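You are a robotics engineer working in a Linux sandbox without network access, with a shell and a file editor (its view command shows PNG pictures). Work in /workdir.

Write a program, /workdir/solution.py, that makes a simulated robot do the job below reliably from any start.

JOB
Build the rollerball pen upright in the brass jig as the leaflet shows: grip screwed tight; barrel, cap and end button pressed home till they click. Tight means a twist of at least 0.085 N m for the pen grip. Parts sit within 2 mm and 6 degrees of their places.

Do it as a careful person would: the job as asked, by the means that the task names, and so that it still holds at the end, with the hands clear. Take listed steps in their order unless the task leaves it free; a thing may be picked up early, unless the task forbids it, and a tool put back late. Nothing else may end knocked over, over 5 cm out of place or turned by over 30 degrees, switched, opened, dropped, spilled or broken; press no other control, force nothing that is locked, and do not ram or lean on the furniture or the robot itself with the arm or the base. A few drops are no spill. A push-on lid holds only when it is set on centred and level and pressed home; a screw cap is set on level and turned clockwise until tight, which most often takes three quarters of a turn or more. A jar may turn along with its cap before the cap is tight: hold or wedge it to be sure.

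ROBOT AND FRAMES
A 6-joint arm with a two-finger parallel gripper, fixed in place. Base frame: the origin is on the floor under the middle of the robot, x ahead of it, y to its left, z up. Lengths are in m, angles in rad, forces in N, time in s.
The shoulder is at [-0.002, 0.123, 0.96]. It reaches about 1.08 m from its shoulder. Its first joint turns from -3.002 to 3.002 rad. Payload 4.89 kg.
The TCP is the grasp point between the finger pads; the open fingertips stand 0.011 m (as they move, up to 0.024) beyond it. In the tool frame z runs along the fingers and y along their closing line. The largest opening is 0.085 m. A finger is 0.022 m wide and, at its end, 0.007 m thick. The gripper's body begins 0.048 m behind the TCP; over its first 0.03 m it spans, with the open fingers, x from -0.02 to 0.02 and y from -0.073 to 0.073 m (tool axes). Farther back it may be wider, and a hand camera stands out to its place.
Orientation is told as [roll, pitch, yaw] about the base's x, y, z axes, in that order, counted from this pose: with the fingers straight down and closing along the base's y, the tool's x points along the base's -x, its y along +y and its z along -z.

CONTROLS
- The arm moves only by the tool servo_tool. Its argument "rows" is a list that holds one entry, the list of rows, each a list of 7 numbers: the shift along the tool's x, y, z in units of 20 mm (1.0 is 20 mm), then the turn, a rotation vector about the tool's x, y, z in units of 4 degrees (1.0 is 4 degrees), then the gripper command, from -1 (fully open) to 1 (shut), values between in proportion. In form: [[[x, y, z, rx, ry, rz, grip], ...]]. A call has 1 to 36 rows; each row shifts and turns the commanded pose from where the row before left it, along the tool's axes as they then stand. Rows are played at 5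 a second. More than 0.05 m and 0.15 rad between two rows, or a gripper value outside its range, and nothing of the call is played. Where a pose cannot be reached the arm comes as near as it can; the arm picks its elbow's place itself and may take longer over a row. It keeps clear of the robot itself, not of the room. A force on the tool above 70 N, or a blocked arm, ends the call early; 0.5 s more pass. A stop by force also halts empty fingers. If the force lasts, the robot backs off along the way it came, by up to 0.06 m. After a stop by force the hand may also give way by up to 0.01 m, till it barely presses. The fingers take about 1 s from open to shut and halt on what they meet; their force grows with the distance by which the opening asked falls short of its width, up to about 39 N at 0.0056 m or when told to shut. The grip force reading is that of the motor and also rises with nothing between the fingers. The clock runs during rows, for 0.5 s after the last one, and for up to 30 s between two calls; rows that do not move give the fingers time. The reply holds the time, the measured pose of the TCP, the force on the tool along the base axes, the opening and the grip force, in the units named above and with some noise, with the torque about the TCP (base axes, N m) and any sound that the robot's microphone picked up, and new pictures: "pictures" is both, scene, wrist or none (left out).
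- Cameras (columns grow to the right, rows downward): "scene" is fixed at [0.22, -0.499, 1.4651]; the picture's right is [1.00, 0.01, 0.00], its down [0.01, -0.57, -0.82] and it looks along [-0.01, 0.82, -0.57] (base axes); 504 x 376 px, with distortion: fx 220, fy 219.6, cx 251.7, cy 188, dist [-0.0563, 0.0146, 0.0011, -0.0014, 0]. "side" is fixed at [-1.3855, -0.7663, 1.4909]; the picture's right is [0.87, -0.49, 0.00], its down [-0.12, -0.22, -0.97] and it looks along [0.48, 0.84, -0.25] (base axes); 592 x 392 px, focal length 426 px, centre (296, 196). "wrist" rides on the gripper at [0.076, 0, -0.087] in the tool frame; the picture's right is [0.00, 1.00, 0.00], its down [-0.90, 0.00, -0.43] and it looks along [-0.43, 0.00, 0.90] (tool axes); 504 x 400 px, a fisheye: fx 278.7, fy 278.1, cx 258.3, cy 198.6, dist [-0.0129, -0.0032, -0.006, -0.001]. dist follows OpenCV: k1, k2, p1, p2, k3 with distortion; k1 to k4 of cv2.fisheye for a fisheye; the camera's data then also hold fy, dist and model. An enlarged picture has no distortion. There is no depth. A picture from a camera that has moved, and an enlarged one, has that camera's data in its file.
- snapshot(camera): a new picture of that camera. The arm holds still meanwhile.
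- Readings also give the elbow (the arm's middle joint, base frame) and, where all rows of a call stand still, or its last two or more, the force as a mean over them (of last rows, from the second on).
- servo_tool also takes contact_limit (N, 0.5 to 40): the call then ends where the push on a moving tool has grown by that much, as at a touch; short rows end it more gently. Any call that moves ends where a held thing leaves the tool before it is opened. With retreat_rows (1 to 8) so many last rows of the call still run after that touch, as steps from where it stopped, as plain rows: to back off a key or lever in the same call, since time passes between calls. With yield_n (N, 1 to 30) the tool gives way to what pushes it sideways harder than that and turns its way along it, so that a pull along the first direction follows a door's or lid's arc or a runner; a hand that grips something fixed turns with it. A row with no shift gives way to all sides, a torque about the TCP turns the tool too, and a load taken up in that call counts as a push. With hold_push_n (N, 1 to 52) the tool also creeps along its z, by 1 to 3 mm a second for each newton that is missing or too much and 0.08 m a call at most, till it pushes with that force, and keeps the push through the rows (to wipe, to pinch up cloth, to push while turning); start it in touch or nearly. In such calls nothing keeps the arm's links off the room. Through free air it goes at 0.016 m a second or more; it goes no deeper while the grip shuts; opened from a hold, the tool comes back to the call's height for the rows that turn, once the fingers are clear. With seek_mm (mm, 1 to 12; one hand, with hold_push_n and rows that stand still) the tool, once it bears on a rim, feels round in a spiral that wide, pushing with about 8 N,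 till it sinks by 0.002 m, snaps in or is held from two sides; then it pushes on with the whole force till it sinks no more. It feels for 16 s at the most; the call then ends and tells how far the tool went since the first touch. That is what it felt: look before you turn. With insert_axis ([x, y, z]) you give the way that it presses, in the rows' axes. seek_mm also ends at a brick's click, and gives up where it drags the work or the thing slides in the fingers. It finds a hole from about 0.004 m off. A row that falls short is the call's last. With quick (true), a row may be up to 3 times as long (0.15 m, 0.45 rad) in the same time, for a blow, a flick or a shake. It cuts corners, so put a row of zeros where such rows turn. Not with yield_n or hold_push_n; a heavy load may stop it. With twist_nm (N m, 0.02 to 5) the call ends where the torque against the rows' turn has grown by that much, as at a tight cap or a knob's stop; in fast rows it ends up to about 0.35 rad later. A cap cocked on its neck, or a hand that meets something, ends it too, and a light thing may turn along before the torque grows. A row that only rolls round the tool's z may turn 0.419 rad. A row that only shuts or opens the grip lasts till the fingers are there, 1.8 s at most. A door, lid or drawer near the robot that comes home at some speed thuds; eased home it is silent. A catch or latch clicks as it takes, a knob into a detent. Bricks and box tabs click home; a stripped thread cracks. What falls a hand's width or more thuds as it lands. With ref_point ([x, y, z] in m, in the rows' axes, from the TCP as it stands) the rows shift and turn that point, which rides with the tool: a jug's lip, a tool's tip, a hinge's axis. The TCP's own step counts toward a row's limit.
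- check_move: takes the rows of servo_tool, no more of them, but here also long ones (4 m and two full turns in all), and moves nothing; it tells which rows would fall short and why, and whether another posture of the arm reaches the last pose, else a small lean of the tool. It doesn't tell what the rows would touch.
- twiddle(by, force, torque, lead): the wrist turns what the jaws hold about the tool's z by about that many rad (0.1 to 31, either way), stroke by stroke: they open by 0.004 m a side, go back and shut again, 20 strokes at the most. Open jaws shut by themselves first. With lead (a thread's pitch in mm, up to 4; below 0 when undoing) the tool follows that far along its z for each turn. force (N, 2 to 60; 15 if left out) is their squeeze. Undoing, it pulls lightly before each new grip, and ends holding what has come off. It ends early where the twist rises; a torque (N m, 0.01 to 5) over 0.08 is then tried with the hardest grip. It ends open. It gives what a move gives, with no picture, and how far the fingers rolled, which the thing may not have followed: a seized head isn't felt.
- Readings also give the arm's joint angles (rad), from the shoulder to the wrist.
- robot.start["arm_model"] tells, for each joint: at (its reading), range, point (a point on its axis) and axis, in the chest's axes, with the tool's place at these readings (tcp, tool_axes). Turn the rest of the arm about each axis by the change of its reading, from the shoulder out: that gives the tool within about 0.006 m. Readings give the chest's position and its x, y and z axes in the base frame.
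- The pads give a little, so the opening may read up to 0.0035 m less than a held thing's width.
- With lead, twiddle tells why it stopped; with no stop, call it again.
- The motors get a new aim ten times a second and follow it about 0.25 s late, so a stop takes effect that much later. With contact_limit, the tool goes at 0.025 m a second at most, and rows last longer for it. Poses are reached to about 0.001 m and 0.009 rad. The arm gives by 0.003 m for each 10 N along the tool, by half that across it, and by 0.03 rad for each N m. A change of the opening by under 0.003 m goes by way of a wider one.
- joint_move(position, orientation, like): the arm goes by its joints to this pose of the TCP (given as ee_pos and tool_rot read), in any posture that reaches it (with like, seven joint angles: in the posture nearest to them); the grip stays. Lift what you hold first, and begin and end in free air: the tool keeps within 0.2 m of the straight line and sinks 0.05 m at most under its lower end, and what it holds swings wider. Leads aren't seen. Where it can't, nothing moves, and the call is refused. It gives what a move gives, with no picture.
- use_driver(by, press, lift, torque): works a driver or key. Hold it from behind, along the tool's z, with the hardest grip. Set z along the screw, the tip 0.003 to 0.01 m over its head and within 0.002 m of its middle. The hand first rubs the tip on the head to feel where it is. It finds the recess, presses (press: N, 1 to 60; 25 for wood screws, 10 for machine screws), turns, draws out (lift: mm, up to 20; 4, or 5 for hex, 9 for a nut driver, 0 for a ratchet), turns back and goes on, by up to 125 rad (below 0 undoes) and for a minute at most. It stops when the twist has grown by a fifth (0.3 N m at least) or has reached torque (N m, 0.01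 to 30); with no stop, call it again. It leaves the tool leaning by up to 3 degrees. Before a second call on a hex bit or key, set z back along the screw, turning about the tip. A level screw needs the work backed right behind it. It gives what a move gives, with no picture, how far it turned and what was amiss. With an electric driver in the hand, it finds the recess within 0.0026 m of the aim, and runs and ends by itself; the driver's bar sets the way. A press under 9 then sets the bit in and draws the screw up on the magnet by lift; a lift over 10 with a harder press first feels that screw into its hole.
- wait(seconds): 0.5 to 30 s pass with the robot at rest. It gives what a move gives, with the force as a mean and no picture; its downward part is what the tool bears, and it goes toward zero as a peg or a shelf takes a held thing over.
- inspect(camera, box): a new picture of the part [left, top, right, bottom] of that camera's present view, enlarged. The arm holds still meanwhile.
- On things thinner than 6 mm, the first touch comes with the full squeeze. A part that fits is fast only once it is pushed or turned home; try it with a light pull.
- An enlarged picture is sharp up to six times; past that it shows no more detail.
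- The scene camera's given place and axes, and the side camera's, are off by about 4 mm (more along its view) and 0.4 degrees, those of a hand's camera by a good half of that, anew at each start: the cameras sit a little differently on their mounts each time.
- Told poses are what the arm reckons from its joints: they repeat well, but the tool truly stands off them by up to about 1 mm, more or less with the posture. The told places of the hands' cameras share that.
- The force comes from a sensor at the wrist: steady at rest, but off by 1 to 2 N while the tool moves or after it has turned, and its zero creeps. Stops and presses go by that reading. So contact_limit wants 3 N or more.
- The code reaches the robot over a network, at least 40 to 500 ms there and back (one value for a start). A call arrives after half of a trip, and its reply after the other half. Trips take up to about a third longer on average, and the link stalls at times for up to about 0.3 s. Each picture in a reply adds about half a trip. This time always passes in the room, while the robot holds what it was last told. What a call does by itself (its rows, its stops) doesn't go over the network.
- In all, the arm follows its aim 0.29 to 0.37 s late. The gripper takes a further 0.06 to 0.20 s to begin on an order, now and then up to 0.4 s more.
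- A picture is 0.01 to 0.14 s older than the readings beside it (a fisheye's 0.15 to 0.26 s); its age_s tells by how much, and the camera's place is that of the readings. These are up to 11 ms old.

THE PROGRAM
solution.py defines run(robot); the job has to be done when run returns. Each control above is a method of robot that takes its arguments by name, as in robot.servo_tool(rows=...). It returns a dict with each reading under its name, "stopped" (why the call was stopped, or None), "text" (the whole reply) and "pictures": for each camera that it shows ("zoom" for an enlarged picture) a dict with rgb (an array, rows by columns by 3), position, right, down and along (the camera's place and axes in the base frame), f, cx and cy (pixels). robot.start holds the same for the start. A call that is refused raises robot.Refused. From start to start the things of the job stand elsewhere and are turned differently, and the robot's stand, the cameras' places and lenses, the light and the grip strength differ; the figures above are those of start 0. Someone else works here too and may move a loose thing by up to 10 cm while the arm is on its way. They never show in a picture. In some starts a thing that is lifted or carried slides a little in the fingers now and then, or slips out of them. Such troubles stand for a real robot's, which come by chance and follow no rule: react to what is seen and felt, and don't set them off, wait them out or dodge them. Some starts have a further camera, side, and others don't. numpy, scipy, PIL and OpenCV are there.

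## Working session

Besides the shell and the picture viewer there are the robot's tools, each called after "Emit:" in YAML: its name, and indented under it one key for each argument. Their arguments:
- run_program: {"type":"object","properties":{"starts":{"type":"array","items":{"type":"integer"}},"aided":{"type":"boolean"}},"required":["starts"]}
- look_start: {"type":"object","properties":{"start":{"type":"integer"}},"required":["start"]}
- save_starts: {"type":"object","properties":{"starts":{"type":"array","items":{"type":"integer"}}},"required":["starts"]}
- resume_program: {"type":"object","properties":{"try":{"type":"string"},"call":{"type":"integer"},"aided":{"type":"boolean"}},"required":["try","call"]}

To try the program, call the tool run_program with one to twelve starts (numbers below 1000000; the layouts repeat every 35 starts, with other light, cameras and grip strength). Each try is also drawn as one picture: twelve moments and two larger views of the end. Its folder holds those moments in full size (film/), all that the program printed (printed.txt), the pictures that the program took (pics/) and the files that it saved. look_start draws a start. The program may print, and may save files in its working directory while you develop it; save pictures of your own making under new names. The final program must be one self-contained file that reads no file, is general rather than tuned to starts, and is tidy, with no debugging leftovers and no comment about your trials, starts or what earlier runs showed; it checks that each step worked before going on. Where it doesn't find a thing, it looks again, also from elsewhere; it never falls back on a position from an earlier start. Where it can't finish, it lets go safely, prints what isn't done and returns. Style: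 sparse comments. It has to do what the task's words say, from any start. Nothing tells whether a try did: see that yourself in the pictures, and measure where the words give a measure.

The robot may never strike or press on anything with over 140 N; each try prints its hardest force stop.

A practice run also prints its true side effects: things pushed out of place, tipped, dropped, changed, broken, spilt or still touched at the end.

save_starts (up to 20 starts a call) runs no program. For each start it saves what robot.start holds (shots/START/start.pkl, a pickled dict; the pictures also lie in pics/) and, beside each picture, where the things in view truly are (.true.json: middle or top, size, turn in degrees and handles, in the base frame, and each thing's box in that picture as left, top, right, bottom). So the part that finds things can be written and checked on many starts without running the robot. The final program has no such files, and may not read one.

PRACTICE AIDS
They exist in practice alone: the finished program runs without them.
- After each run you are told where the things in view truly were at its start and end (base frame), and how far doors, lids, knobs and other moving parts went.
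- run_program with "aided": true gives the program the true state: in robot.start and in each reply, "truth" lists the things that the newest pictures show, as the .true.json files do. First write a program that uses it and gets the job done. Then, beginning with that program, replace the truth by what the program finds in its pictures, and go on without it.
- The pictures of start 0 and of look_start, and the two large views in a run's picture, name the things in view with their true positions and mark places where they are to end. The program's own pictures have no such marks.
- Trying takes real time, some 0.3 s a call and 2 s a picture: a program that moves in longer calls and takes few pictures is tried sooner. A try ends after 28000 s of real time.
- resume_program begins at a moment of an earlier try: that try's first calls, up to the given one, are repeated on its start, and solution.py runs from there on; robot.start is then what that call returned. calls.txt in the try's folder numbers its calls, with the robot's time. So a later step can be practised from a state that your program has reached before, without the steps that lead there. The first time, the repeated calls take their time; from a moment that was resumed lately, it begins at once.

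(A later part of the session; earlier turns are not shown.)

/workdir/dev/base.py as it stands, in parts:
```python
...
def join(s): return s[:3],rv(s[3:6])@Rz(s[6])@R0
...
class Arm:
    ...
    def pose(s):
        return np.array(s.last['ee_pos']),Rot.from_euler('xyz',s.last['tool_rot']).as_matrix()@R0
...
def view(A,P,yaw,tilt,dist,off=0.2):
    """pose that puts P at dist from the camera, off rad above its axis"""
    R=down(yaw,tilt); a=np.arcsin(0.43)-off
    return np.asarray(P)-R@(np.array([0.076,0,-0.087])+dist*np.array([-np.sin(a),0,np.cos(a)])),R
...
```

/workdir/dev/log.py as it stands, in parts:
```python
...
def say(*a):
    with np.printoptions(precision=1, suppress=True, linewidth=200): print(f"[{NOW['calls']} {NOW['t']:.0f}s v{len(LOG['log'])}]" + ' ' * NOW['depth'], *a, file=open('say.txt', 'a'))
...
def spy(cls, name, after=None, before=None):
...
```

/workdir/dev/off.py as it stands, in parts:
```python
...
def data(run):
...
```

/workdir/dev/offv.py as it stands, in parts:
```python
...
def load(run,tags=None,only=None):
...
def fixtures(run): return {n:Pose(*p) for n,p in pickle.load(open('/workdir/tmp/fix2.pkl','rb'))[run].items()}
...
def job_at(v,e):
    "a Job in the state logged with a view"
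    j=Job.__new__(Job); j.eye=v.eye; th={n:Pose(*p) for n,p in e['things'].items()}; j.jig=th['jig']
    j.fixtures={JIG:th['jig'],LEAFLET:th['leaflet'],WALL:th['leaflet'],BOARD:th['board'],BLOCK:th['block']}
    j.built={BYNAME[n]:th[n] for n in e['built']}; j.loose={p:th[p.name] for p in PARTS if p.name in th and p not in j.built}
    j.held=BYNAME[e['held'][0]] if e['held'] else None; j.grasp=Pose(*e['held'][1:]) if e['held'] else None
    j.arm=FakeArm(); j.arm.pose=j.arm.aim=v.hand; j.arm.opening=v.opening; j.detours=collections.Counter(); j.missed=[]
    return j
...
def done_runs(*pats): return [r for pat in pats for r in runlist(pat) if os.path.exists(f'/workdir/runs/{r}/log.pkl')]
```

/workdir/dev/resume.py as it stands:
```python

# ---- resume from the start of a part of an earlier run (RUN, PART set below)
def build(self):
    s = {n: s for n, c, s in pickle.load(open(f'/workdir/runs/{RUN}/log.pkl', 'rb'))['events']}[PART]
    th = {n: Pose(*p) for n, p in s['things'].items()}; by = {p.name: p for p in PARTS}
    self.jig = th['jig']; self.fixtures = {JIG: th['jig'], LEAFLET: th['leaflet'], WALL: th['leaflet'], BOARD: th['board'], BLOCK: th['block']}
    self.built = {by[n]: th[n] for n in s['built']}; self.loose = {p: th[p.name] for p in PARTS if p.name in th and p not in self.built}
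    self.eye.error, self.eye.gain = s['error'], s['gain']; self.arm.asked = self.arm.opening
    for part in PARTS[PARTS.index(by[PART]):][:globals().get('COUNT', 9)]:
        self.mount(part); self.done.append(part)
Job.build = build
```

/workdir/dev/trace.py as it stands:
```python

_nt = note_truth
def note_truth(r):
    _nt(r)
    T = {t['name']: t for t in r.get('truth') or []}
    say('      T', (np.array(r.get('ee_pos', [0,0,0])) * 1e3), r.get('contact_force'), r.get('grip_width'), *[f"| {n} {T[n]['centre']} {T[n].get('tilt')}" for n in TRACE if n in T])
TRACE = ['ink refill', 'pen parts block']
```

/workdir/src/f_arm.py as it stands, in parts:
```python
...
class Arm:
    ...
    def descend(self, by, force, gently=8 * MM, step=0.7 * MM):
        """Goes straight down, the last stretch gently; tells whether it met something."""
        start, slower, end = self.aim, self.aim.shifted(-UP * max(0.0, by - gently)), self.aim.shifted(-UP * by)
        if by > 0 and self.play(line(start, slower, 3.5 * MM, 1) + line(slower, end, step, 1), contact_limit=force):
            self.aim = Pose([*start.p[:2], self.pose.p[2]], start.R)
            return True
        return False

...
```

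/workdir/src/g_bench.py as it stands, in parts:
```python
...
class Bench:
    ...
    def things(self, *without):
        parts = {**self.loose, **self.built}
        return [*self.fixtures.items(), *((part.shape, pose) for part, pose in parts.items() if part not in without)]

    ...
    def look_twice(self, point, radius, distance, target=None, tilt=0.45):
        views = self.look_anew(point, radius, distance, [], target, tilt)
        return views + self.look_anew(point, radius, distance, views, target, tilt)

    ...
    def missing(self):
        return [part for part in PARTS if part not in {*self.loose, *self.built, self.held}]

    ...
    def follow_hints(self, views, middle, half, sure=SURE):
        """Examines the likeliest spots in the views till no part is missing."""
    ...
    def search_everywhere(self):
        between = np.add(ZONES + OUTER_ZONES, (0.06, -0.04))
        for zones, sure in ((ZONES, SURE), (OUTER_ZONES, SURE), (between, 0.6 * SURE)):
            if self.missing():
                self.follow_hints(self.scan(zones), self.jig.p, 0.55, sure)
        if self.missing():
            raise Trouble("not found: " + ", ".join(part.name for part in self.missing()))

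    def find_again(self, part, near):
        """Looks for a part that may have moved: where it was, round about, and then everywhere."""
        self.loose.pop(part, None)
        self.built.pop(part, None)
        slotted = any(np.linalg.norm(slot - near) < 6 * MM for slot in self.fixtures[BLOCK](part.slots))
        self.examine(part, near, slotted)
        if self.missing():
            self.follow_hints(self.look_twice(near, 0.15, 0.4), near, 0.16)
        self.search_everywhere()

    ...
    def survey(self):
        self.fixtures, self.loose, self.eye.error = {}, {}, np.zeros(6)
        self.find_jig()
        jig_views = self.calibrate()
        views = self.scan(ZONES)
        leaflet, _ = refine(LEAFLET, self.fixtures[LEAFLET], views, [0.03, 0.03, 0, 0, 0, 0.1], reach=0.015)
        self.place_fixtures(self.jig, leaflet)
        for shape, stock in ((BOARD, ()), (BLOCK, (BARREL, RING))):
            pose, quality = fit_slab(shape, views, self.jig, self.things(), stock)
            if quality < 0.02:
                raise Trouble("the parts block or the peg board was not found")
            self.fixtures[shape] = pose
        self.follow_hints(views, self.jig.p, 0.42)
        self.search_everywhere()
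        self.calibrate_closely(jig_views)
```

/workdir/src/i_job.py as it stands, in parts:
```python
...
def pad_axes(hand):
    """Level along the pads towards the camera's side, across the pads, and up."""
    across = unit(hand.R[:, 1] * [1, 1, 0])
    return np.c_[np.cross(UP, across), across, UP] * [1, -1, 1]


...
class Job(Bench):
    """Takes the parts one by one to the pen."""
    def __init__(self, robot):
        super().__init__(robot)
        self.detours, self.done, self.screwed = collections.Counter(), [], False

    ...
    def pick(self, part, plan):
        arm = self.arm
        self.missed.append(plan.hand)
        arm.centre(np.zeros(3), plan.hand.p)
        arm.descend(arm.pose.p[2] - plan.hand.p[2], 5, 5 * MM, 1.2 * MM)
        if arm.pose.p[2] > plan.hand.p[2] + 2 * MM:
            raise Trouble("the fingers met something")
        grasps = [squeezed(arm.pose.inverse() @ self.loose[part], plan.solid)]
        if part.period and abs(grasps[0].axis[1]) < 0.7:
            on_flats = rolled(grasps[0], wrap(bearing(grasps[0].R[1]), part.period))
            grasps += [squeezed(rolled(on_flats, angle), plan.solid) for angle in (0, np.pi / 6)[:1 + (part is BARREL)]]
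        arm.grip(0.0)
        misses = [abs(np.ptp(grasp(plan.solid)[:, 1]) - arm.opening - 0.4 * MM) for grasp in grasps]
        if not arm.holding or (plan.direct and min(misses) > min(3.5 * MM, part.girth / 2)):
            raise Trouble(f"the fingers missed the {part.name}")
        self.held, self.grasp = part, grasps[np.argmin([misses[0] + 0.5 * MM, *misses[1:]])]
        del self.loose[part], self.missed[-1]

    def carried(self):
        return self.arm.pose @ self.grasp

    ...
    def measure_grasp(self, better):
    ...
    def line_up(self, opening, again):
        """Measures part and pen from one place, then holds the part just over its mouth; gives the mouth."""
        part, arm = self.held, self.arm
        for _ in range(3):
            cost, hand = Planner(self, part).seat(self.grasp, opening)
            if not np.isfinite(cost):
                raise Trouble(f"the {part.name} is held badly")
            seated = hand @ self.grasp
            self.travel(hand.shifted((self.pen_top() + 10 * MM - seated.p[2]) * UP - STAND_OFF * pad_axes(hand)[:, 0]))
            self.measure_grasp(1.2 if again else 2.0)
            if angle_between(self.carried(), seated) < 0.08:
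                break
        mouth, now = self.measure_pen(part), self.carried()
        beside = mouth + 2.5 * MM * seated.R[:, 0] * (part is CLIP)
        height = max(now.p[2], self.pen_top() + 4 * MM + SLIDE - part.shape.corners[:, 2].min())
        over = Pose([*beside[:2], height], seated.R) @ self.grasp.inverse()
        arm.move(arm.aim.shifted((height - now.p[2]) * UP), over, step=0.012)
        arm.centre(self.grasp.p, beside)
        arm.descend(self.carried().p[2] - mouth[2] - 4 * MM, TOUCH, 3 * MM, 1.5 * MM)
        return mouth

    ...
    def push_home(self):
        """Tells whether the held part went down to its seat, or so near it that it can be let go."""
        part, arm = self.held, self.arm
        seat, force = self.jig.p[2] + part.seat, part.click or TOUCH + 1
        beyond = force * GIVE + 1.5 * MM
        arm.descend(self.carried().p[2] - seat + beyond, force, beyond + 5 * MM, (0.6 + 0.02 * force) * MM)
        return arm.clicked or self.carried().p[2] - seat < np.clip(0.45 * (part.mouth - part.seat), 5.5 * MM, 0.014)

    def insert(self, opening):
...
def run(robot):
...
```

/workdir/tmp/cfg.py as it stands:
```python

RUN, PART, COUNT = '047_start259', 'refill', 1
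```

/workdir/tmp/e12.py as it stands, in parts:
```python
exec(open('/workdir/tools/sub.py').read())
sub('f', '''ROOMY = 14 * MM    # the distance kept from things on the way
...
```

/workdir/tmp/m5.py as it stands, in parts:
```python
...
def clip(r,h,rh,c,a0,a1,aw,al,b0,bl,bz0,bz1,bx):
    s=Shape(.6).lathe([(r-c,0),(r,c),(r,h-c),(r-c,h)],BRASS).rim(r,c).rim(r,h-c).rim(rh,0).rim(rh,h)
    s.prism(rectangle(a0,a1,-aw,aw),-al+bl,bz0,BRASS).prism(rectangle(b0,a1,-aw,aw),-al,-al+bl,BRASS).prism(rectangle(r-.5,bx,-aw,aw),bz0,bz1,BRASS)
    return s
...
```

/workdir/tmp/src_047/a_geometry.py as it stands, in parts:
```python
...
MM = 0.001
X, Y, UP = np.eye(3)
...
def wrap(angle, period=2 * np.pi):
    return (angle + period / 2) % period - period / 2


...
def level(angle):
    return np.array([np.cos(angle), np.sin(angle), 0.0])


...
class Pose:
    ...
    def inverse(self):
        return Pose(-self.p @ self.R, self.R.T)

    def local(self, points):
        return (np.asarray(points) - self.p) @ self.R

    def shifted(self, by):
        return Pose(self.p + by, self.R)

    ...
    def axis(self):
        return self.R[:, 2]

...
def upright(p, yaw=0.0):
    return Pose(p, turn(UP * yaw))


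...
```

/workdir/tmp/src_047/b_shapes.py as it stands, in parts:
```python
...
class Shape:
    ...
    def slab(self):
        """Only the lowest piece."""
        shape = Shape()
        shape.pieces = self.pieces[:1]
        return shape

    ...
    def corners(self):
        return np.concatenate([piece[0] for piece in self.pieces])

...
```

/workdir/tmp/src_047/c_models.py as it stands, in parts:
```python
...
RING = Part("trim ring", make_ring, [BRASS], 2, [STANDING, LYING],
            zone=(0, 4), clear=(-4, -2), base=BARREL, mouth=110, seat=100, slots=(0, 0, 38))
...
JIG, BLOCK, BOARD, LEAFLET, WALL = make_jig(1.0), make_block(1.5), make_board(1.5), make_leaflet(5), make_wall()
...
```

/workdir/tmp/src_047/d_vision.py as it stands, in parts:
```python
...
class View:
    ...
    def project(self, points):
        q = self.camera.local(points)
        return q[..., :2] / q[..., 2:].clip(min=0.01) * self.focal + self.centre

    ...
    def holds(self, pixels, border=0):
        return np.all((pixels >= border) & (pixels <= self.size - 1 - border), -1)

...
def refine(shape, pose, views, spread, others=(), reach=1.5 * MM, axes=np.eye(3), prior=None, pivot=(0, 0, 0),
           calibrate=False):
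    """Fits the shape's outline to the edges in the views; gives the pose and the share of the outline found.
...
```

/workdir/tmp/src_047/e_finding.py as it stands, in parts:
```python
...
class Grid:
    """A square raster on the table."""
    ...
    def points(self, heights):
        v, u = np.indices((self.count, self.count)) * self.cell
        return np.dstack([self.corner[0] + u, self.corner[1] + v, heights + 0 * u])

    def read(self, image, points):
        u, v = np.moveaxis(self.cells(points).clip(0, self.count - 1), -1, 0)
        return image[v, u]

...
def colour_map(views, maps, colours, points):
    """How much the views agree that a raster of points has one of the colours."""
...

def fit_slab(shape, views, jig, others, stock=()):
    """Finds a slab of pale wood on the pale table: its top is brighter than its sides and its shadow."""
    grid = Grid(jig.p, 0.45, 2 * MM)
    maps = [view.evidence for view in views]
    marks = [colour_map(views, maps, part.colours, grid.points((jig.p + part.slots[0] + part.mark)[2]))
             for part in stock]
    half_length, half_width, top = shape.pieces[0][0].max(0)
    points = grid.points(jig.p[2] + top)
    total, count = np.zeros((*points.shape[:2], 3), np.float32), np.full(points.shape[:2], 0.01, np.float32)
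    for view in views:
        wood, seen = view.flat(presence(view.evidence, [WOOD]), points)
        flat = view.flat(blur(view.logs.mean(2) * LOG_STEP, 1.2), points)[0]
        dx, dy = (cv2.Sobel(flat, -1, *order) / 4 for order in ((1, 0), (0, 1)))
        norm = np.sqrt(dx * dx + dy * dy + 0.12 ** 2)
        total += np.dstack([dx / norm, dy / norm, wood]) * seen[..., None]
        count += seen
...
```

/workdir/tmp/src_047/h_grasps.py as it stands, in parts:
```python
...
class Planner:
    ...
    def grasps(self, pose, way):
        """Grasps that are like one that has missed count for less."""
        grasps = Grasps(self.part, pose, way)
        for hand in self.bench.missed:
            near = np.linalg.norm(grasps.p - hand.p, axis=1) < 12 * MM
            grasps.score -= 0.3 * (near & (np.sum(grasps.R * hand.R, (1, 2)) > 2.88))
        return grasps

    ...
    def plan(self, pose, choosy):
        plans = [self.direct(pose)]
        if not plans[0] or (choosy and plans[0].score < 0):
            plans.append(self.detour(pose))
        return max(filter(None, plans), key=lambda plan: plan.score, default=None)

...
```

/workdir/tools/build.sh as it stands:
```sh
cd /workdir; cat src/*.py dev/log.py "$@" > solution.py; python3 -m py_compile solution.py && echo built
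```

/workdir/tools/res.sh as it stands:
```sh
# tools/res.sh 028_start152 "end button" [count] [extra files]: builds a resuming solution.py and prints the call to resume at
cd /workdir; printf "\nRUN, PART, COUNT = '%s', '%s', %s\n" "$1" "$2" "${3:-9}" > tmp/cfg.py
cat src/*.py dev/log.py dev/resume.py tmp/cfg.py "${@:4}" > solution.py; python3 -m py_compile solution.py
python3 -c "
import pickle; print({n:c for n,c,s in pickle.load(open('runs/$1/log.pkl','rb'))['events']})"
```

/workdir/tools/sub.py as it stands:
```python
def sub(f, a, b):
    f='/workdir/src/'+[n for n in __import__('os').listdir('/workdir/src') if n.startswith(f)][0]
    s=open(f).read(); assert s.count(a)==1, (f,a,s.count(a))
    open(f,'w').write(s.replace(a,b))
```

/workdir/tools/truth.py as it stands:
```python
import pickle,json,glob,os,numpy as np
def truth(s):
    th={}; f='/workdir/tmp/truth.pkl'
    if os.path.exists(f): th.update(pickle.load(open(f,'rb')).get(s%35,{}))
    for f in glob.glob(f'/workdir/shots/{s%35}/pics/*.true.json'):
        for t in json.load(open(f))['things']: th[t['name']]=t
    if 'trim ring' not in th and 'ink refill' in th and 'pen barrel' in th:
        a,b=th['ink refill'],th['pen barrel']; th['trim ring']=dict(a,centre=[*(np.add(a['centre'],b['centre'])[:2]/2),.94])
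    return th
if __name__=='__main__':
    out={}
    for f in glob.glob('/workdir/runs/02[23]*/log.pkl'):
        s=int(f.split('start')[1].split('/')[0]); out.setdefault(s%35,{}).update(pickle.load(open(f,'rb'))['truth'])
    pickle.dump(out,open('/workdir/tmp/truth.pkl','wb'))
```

View /workdir/tmp/m.png

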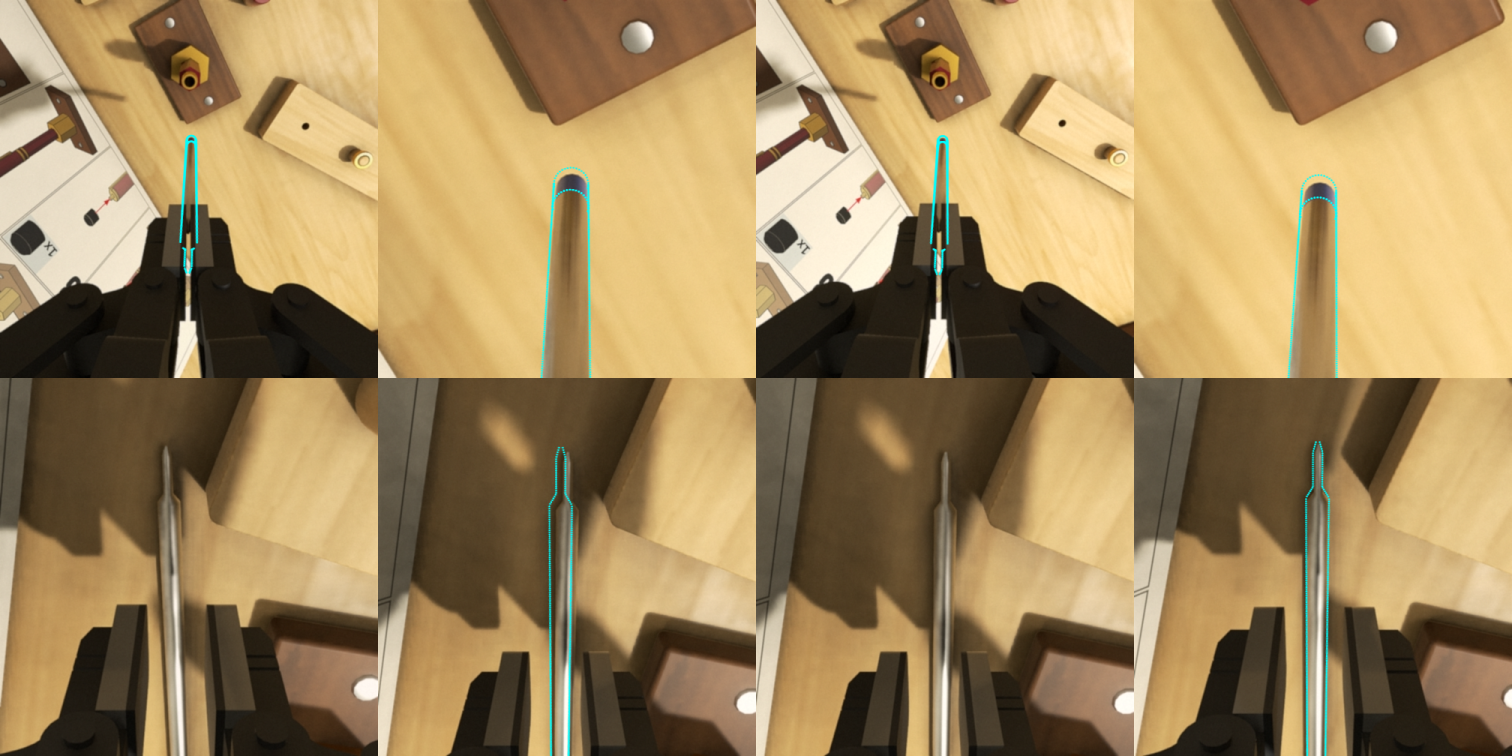

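```bash
cd /workdir && export OMP_NUM_THREADS=1 OPENBLAS_NUM_THREADS=1; cat > tmp/e13.py <<'EOF'
exec(open('/workdir/tools/sub.py').read())
sub('i', '''        arm.descend(self.carried().p[2] - seat + beyond, force, beyond + 5 * MM, (0.6 + 0.02 * force) * MM)
        return arm.clicked or self.carried().p[2] - seat < np.clip(0.45 * (part.mouth - part.seat), 5.5 * MM, 0.014)
''', '''        arm.descend(self.carried().p[2] - seat + beyond, force, beyond + 5 * MM, (0.6 + 0.02 * force) * MM)
        return arm.clicked or self.carried().p[2] - seat < np.clip(0.45 * (part.mouth - part.seat), 5.5 * MM, 14 * MM)
''')
sub('i', 'self.measure_grasp(1.2 if again else 2.0)', 'self.measure_grasp(1.2 if again or arm.opening < self.width - 2.5 * MM else 2.0)')
sub('i', '''        self.held, self.grasp = part, grasps[''', '''        self.held, self.width, self.grasp = part, arm.opening, grasps[''')
sub('i', 'self.detours, self.done, self.screwed = collections.Counter(), [], False', 'self.detours, self.done, self.screwed, self.width = collections.Counter(), [], False, 0.0')
sub('e', '''def fit_slab(shape, views, jig, others, stock=()):''', '''def fit_slab(shape, views, middle, half, others, stock=()):''')
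sub('e', '''    grid = Grid(jig.p, 0.45, 2 * MM)
    maps = [view.evidence for view in views]
    marks = [colour_map(views, maps, part.colours, grid.points((jig.p + part.slots[0] + part.mark)[2]))''', '''    grid = Grid(middle, half, 2 * MM)
    maps = [view.evidence for view in views]
    marks = [colour_map(views, maps, part.colours, grid.points((middle + part.slots[0] + part.mark)[2]))''')
sub('e', 'points = grid.points(jig.p[2] + top)', 'points = grid.points(middle[2] + top)')
sub('g', 'fit_slab(shape, views, self.jig, self.things(), stock)', 'fit_slab(shape, views, self.jig.p, 0.45, self.things(), stock)')
EOF
python3 tmp/e13.py; awk 'length>120' src/*.py; cat > tmp/q7.py <<'EOF'
exec(open('/workdir/dev/off.py').read()); exec(open('/workdir/dev/offv.py').read())
def job(run):
    D=data(run); ev={n:s for n,c,s in D['events']}
    idx=[i for i,e in enumerate(D['log']) if e['tag']=='scan' and not e['part']][:10]
    V,_=load(run,only=idx); j=job_at(V[0],ev['barrel']); out=[]; rng=np.random.default_rng(0)
    for name,shape in (('board',BOARD),('block',BLOCK)):
        true=j.fixtures[shape]
        G=sorted(V,key=lambda v:np.linalg.norm(v.project(true.p)-v.size/2))[:2]
        whole=[v.holds(v.project(true(shape.slab.corners))).mean() for v in G]
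        others=[t for t in j.things() if t[0] is not shape]
        sup=lambda p:refine(shape,p,G,[2*MM,2*MM,0,0,0,0.02],others,1.5*MM)[1]
        wrong=[sup(upright(true.p+d*level(rng.uniform(0,6.3)),true.yaw+rng.normal()*.1)) for d in (.01,.015,.02,.03,.05,.08)]
        along=sup(true.shifted(.03*true.R[:,0]))
        t=time.time(); pose,q=fit_slab(shape,G,true.p+.06*level(rng.uniform(0,6.3)),.25,others)
        out.append(f"{run[4:]} {name} seen {min(whole):.1f} true {sup(true):.2f} wrong {max(wrong):.2f} along {along:.2f} | "+(f"q {q:.2f} sup {sup(pose):.2f} d {np.linalg.norm(pose.p-true.p)*1e3:.0f} yaw {np.degrees(wrap(pose.yaw-true.yaw)):.0f} {time.time()-t:.1f}s" if pose else 'None'))
    return '\n'.join(out)
with Pool(2) as P: print('\n'.join(P.map(job,done_runs('040*','046*','047*'),1)))
EOF
python3 tmp/q7.py
```

```text
start222 board seen 1.0 true 0.67 wrong 0.35 along 0.30 | q 0.43 sup 0.67 d 1 yaw 0 2.1s
start222 block seen 1.0 true 0.75 wrong 0.19 along 0.43 | q 0.36 sup 0.75 d 0 yaw -180 1.7s
start230 board seen 0.8 true 0.47 wrong 0.25 along 0.18 | q 0.29 sup 0.47 d 0 yaw -0 2.1s
start230 block seen 1.0 true 0.47 wrong 0.23 along 0.23 | q 0.16 sup 0.47 d 0 yaw -180 1.7s
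start234 board seen 0.8 true 0.48 wrong 0.21 along 0.18 | q 0.27 sup 0.46 d 1 yaw 0 2.0s
start234 block seen 1.0 true 0.71 wrong 0.17 along 0.41 | q 0.32 sup 0.71 d 1 yaw -180 1.9s
start238 board seen 1.0 true 0.59 wrong 0.28 along 0.27 | q 0.36 sup 0.59 d 0 yaw 0 2.2s
start238 block seen 1.0 true 0.68 wrong 0.12 along 0.41 | q 0.29 sup 0.68 d 0 yaw 0 1.6s
start240 board seen 1.0 true 0.61 wrong 0.28 along 0.24 | q 0.31 sup 0.61 d 0 yaw -0 1.9s
start240 block seen 1.0 true 0.73 wrong 0.44 along 0.41 | q 0.28 sup 0.74 d 1 yaw -0 1.9s
start243 board seen 1.0 true 0.62 wrong 0.34 along 0.29 | q 0.38 sup 0.62 d 1 yaw 0 2.2s
start243 block seen 1.0 true 0.47 wrong 0.22 along 0.25 | q 0.20 sup 0.48 d 0 yaw 180 1.7s
start246 board seen 1.0 true 0.54 wrong 0.28 along 0.25 | q 0.35 sup 0.54 d 1 yaw -0 1.9s
start246 block seen 0.9 true 0.63 wrong 0.37 along 0.37 | q 0.30 sup 0.64 d 1 yaw -180 1.8s
start247 board seen 1.0 true 0.59 wrong 0.27 along 0.26 | q 0.34 sup 0.59 d 0 yaw 0 2.3s
start247 block seen 1.0 true 0.72 wrong 0.14 along 0.41 | q 0.20 sup 0.72 d 1 yaw -180 1.8s
start245 board seen 1.0 true 0.59 wrong 0.27 along 0.25 | q 0.36 sup 0.59 d 1 yaw -1 2.4s
start245 block seen 1.0 true 0.73 wrong 0.20 along 0.40 | q 0.32 sup 0.73 d 1 yaw -0 2.2s
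start248 board seen 1.0 true 0.66 wrong 0.37 along 0.34 | q 0.42 sup 0.66 d 0 yaw 0 2.0s
start248 block seen 1.0 true 0.75 wrong 0.44 along 0.43 | q 0.37 sup 0.75 d 0 yaw 0 1.6s
start249 board seen 1.0 true 0.66 wrong 0.36 along 0.29 | q 0.45 sup 0.66 d 0 yaw -0 2.1s
start249 block seen 1.0 true 0.75 wrong 0.38 along 0.41 | q 0.35 sup 0.75 d 1 yaw 180 1.6s
start250 board seen 1.0 true 0.66 wrong 0.23 along 0.28 | q 0.49 sup 0.65 d 1 yaw -0 2.3s
start250 block seen 1.0 true 0.78 wrong 0.50 along 0.45 | q 0.40 sup 0.78 d 1 yaw 180 1.6s
start251 board seen 1.0 true 0.63 wrong 0.38 along 0.31 | q 0.42 sup 0.63 d 1 yaw -0 2.1s
start251 block seen 1.0 true 0.75 wrong 0.19 along 0.43 | q 0.36 sup 0.75 d 0 yaw 0 1.6s
start252 board seen 1.0 true 0.64 wrong 0.24 along 0.29 | q 0.46 sup 0.64 d 0 yaw -0 2.1s
start252 block seen 1.0 true 0.77 wrong 0.49 along 0.42 | q 0.40 sup 0.77 d 0 yaw -0 1.8s
start253 board seen 1.0 true 0.58 wrong 0.15 along 0.30 | q 0.31 sup 0.58 d 0 yaw -0 2.0s
start253 block seen 1.0 true 0.68 wrong 0.14 along 0.38 | q 0.34 sup 0.68 d 1 yaw 0 1.7s
start254 board seen 1.0 true 0.50 wrong 0.24 along 0.18 | q 0.30 sup 0.54 d 1 yaw 0 2.3s
start254 block seen 0.8 true 0.80 wrong 0.15 along 0.55 | q 0.34 sup 0.80 d 1 yaw 180 1.6s
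start255 board seen 1.0 true 0.58 wrong 0.27 along 0.29 | q 0.27 sup 0.58 d 0 yaw -0 2.1s
start255 block seen 1.0 true 0.75 wrong 0.49 along 0.45 | q 0.34 sup 0.75 d 0 yaw 180 1.7s
start256 board seen 1.0 true 0.54 wrong 0.28 along 0.28 | q 0.30 sup 0.54 d 1 yaw 0 2.2s
start256 block seen 1.0 true 0.80 wrong 0.15 along 0.44 | q 0.40 sup 0.80 d 0 yaw -180 2.0s
start258 board seen 1.0 true 0.64 wrong 0.40 along 0.31 | q 0.43 sup 0.64 d 1 yaw 0 2.3s
start258 block seen 1.0 true 0.77 wrong 0.23 along 0.43 | q 0.39 sup 0.77 d 0 yaw 0 1.7s
start259 board seen 1.0 true 0.60 wrong 0.24 along 0.25 | q 0.34 sup 0.60 d 1 yaw 0 2.1s
start259 block seen 1.0 true 0.75 wrong 0.46 along 0.44 | q 0.31 sup 0.75 d 0 yaw 0 1.8s
start261 board seen 1.0 true 0.54 wrong 0.26 along 0.19 | q 0.35 sup 0.54 d 1 yaw -0 2.4s
start261 block seen 1.0 true 0.77 wrong 0.13 along 0.44 | q 0.38 sup 0.77 d 1 yaw -180 1.6s
start283 board seen 1.0 true 0.63 wrong 0.36 along 0.33 | q 0.37 sup 0.63 d 0 yaw -0 2.1s
start283 block seen 1.0 true 0.76 wrong 0.45 along 0.42 | q 0.33 sup 0.76 d 0 yaw 0 1.6s
start287 board seen 1.0 true 0.62 wrong 0.28 along 0.27 | q 0.44 sup 0.62 d 1 yaw 0 2.1s
start287 block seen 1.0 true 0.76 wrong 0.51 along 0.46 | q 0.43 sup 0.76 d 0 yaw -180 1.6s
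start289 board seen 1.0 true 0.57 wrong 0.32 along 0.29 | q 0.32 sup 0.57 d 1 yaw -0 2.1s
start289 block seen 0.8 true 0.65 wrong 0.15 along 0.42 | q 0.28 sup 0.65 d 1 yaw 180 1.6s
```

```bash
cd /workdir && export OMP_NUM_THREADS=1 OPENBLAS_NUM_THREADS=1; cat > tmp/e14.py <<'EOF'
exec(open('/workdir/tools/sub.py').read())
sub('g', '''    def find_again(self, part, near):''', '''    def follow_slab(self, shape):
        """Sees whether the peg board or the parts block has been moved, and with it what stands on it."""
        old, others = self.fixtures[shape], [thing for thing in self.things() if thing[0] is not shape]
        views = self.look_twice(old.p, 0.22, 0.45)
        new, _ = fit_slab(shape, views, old.p, 0.25, others)
        if new:
            new = upright(new.p, old.yaw + wrap(new.yaw - old.yaw, np.pi))
            before, after = (refine(shape, pose, views, [2 * MM, 2 * MM, 0, 0, 0, 0.02], others)[1] for pose in (old, new))
            if after > max(1.2 * before, 0.35):
                self.fixtures[shape] = new
                self.loose.update({part: new @ old.inverse() @ pose for part, pose in self.loose.items()
                                   if np.all(np.abs(old.local(pose.p))[:2] < shape.slab.corners.max(0)[:2])})

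    def find_again(self, part, near):''')
sub('g', '''        if self.missing():
            self.follow_hints(self.look_twice(near, 0.15, 0.4), near, 0.16)
''', '''        if self.missing():
            self.follow_slab(BOARD)
            self.follow_slab(BLOCK)
            self.follow_hints(self.look_twice(near, 0.15, 0.4), near, 0.16)
''')
sub('g', '''            before, after = (refine(shape, pose, views, [2 * MM, 2 * MM, 0, 0, 0, 0.02], others)[1] for pose in (old, new))
            if after > max(1.2 * before, 0.35):''', '''            was, now = (refine(shape, pose, views, [2 * MM, 2 * MM, 0, 0, 0, 0.02], others)[1] for pose in (old, new))
            if now > max(1.2 * was, 0.35):''')
EOF
python3 tmp/e14.py; awk 'length>120' src/*.py; cat src/a_geometry.py | sed -n 20,88p; cat >> dev/log.py <<'EOF'
spy(Bench, 'follow_slab', lambda s, r, c, shape: say('follow_slab', 'board' if shape is BOARD else 'block', 'same' if s.fixtures[shape] is c else f'RAISED moved {((s.fixtures[shape].p - c.p) * 1e3).round(1)}'), lambda s, shape: s.fixtures[shape])
EOF
cat > tmp/q8.py <<'EOF'
exec(open('/workdir/dev/off.py').read()); exec(open('/workdir/dev/offv.py').read())
V,D=load('047_start259',only=[69,70]); print([v.tag for v in V]); j=job_at(V[0],D['log'][66])
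for views in (V,[]):
    j.look_twice=lambda *a:views
    for s in (BOARD,BLOCK):
        j.follow_slab(s); print(j.fixtures[s].p,np.degrees(j.fixtures[s].yaw),j.loose[RING].p)
EOF
python3 tmp/q8.py
```

```text
def unit(v):
    return v / np.maximum(np.linalg.norm(v, axis=-1, keepdims=True), 1e-12)


def wrap(angle, period=2 * np.pi):
    return (angle + period / 2) % period - period / 2


def turn(vector):
    return cv2.Rodrigues(np.asarray(vector, float))[0]


def turn_vector(matrix):
    return Rotation.from_matrix(matrix).as_rotvec()


def bearing(v):
    return np.arctan2(v[1], v[0])


def level(angle):
    return np.array([np.cos(angle), np.sin(angle), 0.0])


def swing(a, b):
    """Rotation vector of the least turn that takes direction a to b."""
    axis = np.cross(a, b)
    return unit(axis) * np.arctan2(np.linalg.norm(axis), a @ b)


class Pose:
    def __init__(self, p=(0, 0, 0), R=np.eye(3)):
        self.p, self.R = np.array(p, float), np.array(R, float)

    def __matmul__(self, other):
        return Pose(self.p + self.R @ other.p, self.R @ other.R)

    def __call__(self, points):
        return np.asarray(points) @ self.R.T + self.p

    def inverse(self):
        return Pose(-self.p @ self.R, self.R.T)

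    def local(self, points):
        return (np.asarray(points) - self.p) @ self.R

    def shifted(self, by):
        return Pose(self.p + by, self.R)

    @property
    def axis(self):
        return self.R[:, 2]

    @property
    def yaw(self):
        return bearing(self.R[:, 0])


def angle_between(a, b):
    return np.linalg.norm(turn_vector(a.R @ b.R.T))


def upright(p, yaw=0.0):
    return Pose(p, turn(UP * yaw))


def hand_turn(heading, lean=0.0):
    """Fingers down and leaning towards the heading; the camera trails behind."""
    return turn(UP * heading) @ turn(-Y * lean) @ DOWNWARD
['find_again', 'find_again']
[0.54 0.22 0.9 ] -143.3896985293713 [0.69 0.53 0.94]
[0.69 0.5  0.9 ] -100.57604685848577 [0.69 0.5  0.94]
[0.54 0.22 0.9 ] -143.3896985293713 [0.69 0.5  0.94]
[0.69 0.5  0.9 ] -100.57604685848577 [0.69 0.5  0.94]
```

```bash
cd /workdir; bash tools/res.sh 047_start259 refill 2 dev/trace.py
```

```text
{'barrel': 82, 'refill': 110, 'trim ring': 189, 'grip': 534, 'cap': 573, 'clip': 600, 'end button': 663}
```

Emit:
resume_program:
  try: "047_start259"
  call: 110
  aided: true

```text
start 259: the program ran to its end; ended at 355 s after 56 calls; force stops 0; side effects: none; picture: runs/049_start259/film.png
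truly, at the start (base frame, m): ink refill middle [0.672, 0.474, 0.967], turned -106.0 degrees; pocket clip middle [0.54, 0.175, 0.926], turned 12.0 degrees; pen barrel middle [0.705, 0.59, 0.955], turned -106.0 degrees; pen grip middle [0.58, 0.3, 0.933], turned 89.0 degrees; pen cap middle [0.592, 0.357, 0.928], turned 18.0 degrees; end button middle [0.38, 0.245, 0.907], turned 126.0 degrees; peg board middle [0.536, 0.217, 0.934], turned -143.0 degrees
truly, at the end (base frame, m): ink refill middle [0.661, 0.322, 0.977], turned -119.0 degrees; trim ring middle [0.661, 0.322, 1.002], turned -137.0 degrees; pocket clip middle [0.54, 0.175, 0.926], turned 12.0 degrees; pen barrel middle [0.661, 0.322, 0.961], turned -134.0 degrees; pen grip middle [0.58, 0.3, 0.933], turned 89.0 degrees; pen cap middle [0.592, 0.357, 0.928], turned 18.0 degrees; end button middle [0.38, 0.245, 0.907], turned 126.0 degrees; peg board middle [0.536, 0.217, 0.934], turned -143.0 degrees; leaflet middle [0.855, 0.229, 1.033], turned -136.0 degrees; pen parts block middle [0.688, 0.532, 0.922], turned -106.0 degrees; top drawer middle [0.654, 0.336, 0.779], slid to 0.0 (shut 0.0, open 0.475)
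truly, parts that move: top drawer slides from 0 (shut) to 475 (open) mm: 0 at the start, 0 to 0 on the way, 0 at the end; second drawer slides from 0 (shut) to 475 (open) mm: 0 at the start, 0 to 0 on the way, 0 at the end
```

```bash
cd /workdir && awk -F'[][ ]+' '$2>=8 && $2<=30' runs/049_start259/say.txt | cut -c1-150
```

```text
[8 259s v1]          T [ 673.7  474.6 1022.7] [0.4, 0.2, 1.3] 0.0144 | ink refill [0.672, 0.474, 0.967] 0 | pen parts block [0.688, 0.532, 0.922] 0
[9 261s v1]         T [ 673.7  474.6 1022.8] [0.1, 0.1, 0.7] 0.0058 | ink refill [0.672, 0.474, 0.968] 0 | pen parts block [0.688, 0.532, 0.922] 0
[9 261s v1]  picked w 5.8 miss [ 0.3  0.3 -0.8]
[10 264s v1]        T [ 673.6  474.5 1075.3] [0.4, 0.0, 0.0] 0.0058 | ink refill [0.672, 0.474, 1.02] 0 | pen parts block [0.688, 0.532, 0.922] 0
[11 266s v1]        T [ 697.3  333.3 1136. ] [-0.4, -0.2, -0.6] 0.0058 | ink refill [0.695, 0.333, 1.081] 0 | pen parts block [0.688, 0.532, 0.922] 0
[12 266s v1]        T [0. 0. 0.] None None | ink refill [0.695, 0.334, 1.081] 0 | pen parts block [0.688, 0.532, 0.922] 0
[13 266s v2]        T [0. 0. 0.] None None | ink refill [0.695, 0.334, 1.081] 0 | pen parts block [0.688, 0.532, 0.922] 0
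[13 266s v3]   fit fit_grasp q 0.6 moved [0.  0.3 0. ] turn [ 0.2  0.1 -0. ] err [ 1.9 -0.4 -0.8] tilt 0/0
[13 266s v3]   fit fit_grasp q 0.61 moved [ 0.4  0.5 -0.6] turn [ 0.1  0.3 -0. ] err [ 2.3 -0.2 -1.4] tilt 0/0
[13 266s v3]   fit fit_grasp q 0.61 moved [ 0.3  0.1 -0.6] turn [-0.   0.1 -0. ] err [ 2.7 -0.1 -1.9] tilt 0/0
[14 266s v3]         T [0. 0. 0.] None None | ink refill [0.695, 0.334, 1.081] 0 | pen parts block [0.688, 0.532, 0.922] 0
[14 266s v4]   pen off [-0.4  0.3]
[15 271s v4]        T [ 662.3  322.1 1151. ] [0.4, 0.1, -0.4] 0.0058 | ink refill [0.66, 0.322, 1.096] 0 | pen parts block [0.688, 0.532, 0.922] 0
[16 273s v4]        T [ 663.   321.6 1151.2] [0.0, -1.3, -0.2] 0.0058 | ink refill [0.661, 0.322, 1.096] 0 | pen parts block [0.688, 0.532, 0.922] 0
[17 274s v4]        T [ 662.   322.3 1150.9] [-0.1, -0.1, 0.0] 0.0058 | ink refill [0.66, 0.322, 1.096] 0 | pen parts block [0.688, 0.532, 0.922] 0
[18 276s v4]        T [ 662.2  321.5 1150.7] [-0.2, 0.1, 0.0] 0.0058 | ink refill [0.66, 0.321, 1.095] 0 | pen parts block [0.688, 0.532, 0.922] 0
[19 278s v4]         T [ 662.4  321.7 1131.5] [-0.1, -0.1, 0.4] 0.0058 | ink refill [0.661, 0.322, 1.076] 0 | pen parts block [0.688, 0.532, 0.922] 0
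[19 278s v4]    descend 20.0 3.5 free foot [ -0.1   0.  114.8] F [-0.1, -0.1, 0.4]
[20 279s v4]         T [ 661.8  322.3 1131.4] [-0.1, -0.1, -0.3] 0.0058 | ink refill [0.66, 0.322, 1.076] 0 | pen parts block [0.688, 0.532, 0.922] 0
[21 281s v4]         T [ 662.4  321.6 1131.3] [0.1, 0.1, -0.8] 0.0058 | ink refill [0.661, 0.322, 1.076] 0 | pen parts block [0.688, 0.532, 0.922] 0
[22 282s v4]         T [ 661.9  322.  1131.3] [-0.2, -0.4, -0.1] 0.0058 | ink refill [0.66, 0.322, 1.076] 0 | pen parts block [0.688, 0.532, 0.922] 0
[23 286s v4]          T [ 662.   322.2 1121.5] [-0.3, 0.1, 0.4] 0.0058 | ink refill [0.66, 0.322, 1.066] 0 | pen parts block [0.688, 0.532, 0.922] 0
[23 286s v4]     descend 9.6 3.5 free foot [ -0.5   0.5 104.8] F [-0.3, 0.1, 0.4]
[23 286s v4]  feel_in True
[24 293s v4]          T [ 662.6  322.3 1034.5] [0.7, 0.7, 0.9] 0.0058 | ink refill [0.661, 0.322, 0.979] 0 | pen parts block [0.688, 0.532, 0.922] 0
[24 293s v4]     descend 91.7 4.5 met foot [ 0.1  0.6 17.8] F [0.7, 0.7, 0.9]
[25 295s v4]        T [ 662.6  322.3 1034.5] [0.9, 0.5, -0.2] 0.0141 | ink refill [0.661, 0.322, 0.977] 0 | pen parts block [0.688, 0.532, 0.922] 0
[26 297s v4]        T [ 662.3  322.  1076.9] [0.3, 0.7, -1.6] 0.0141 | ink refill [0.661, 0.322, 0.977] 0 | pen parts block [0.688, 0.532, 0.922] 0
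[27 298s v4]        T [ 662.3  322.  1076.8] [0.3, 0.5, -1.2] 0.0141 | ink refill [0.661, 0.322, 0.977] 0 | pen parts block [0.688, 0.532, 0.922] 0
[28 300s v4]         T [ 620.7  312.5 1117.9] [1.2, 0.1, -1.8] 0.0141 | ink refill [0.661, 0.322, 0.977] 0 | pen parts block [0.688, 0.532, 0.922] 0
[29 300s v4]         T [0. 0. 0.] None None | ink refill [0.661, 0.322, 0.977] 0 | pen parts block [0.688, 0.532, 0.922] 0
[30 305s v5]         T [ 661.7  278.9 1117.7] [0.4, 2.2, 0.3] 0.0141 | ink refill [0.661, 0.322, 0.977] 0 | pen parts block [0.688, 0.532, 0.922] 0
```

```bash
cd /workdir && cat > dev/slide.py <<'EOF'

_pick = Job.pick
_rng = np.random.default_rng()
_slid = collections.Counter()
def pick(self, part, plan):
    real = self.loose[part]; _slid[part] += 1
    if _slid[part] > 2 or _rng.random() > 0.8: return _pick(self, part, plan)
    most = dict(barrel=14, refill=21, grip=9, cap=12).get(part.name, 3.5)
    u, a = _rng.uniform(0.3, 1) * most * MM, _rng.uniform(-4, 4) * MM
    axes = pad_axes(plan.hand); d = u * UP + a * axes[:, 0]
    if abs(real.axis[2]) < 0.5:
        down = plan.goal.R.T @ UP; d = plan.hand.R @ down * u if plan.direct else a * axes[:, 0]
        d[2] = np.clip(d[2], 0, 1.5 * MM)
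    say('SLIDE RAISED', d * 1e3)
    self.loose[part] = real.shifted(d)
    try: _pick(self, part, plan._replace(hand=plan.hand.shifted(d)))
    except Trouble: self.loose[part] = real; raise
Job.pick = pick
EOF
bash tools/build.sh dev/slide.py
```

```text
built
```

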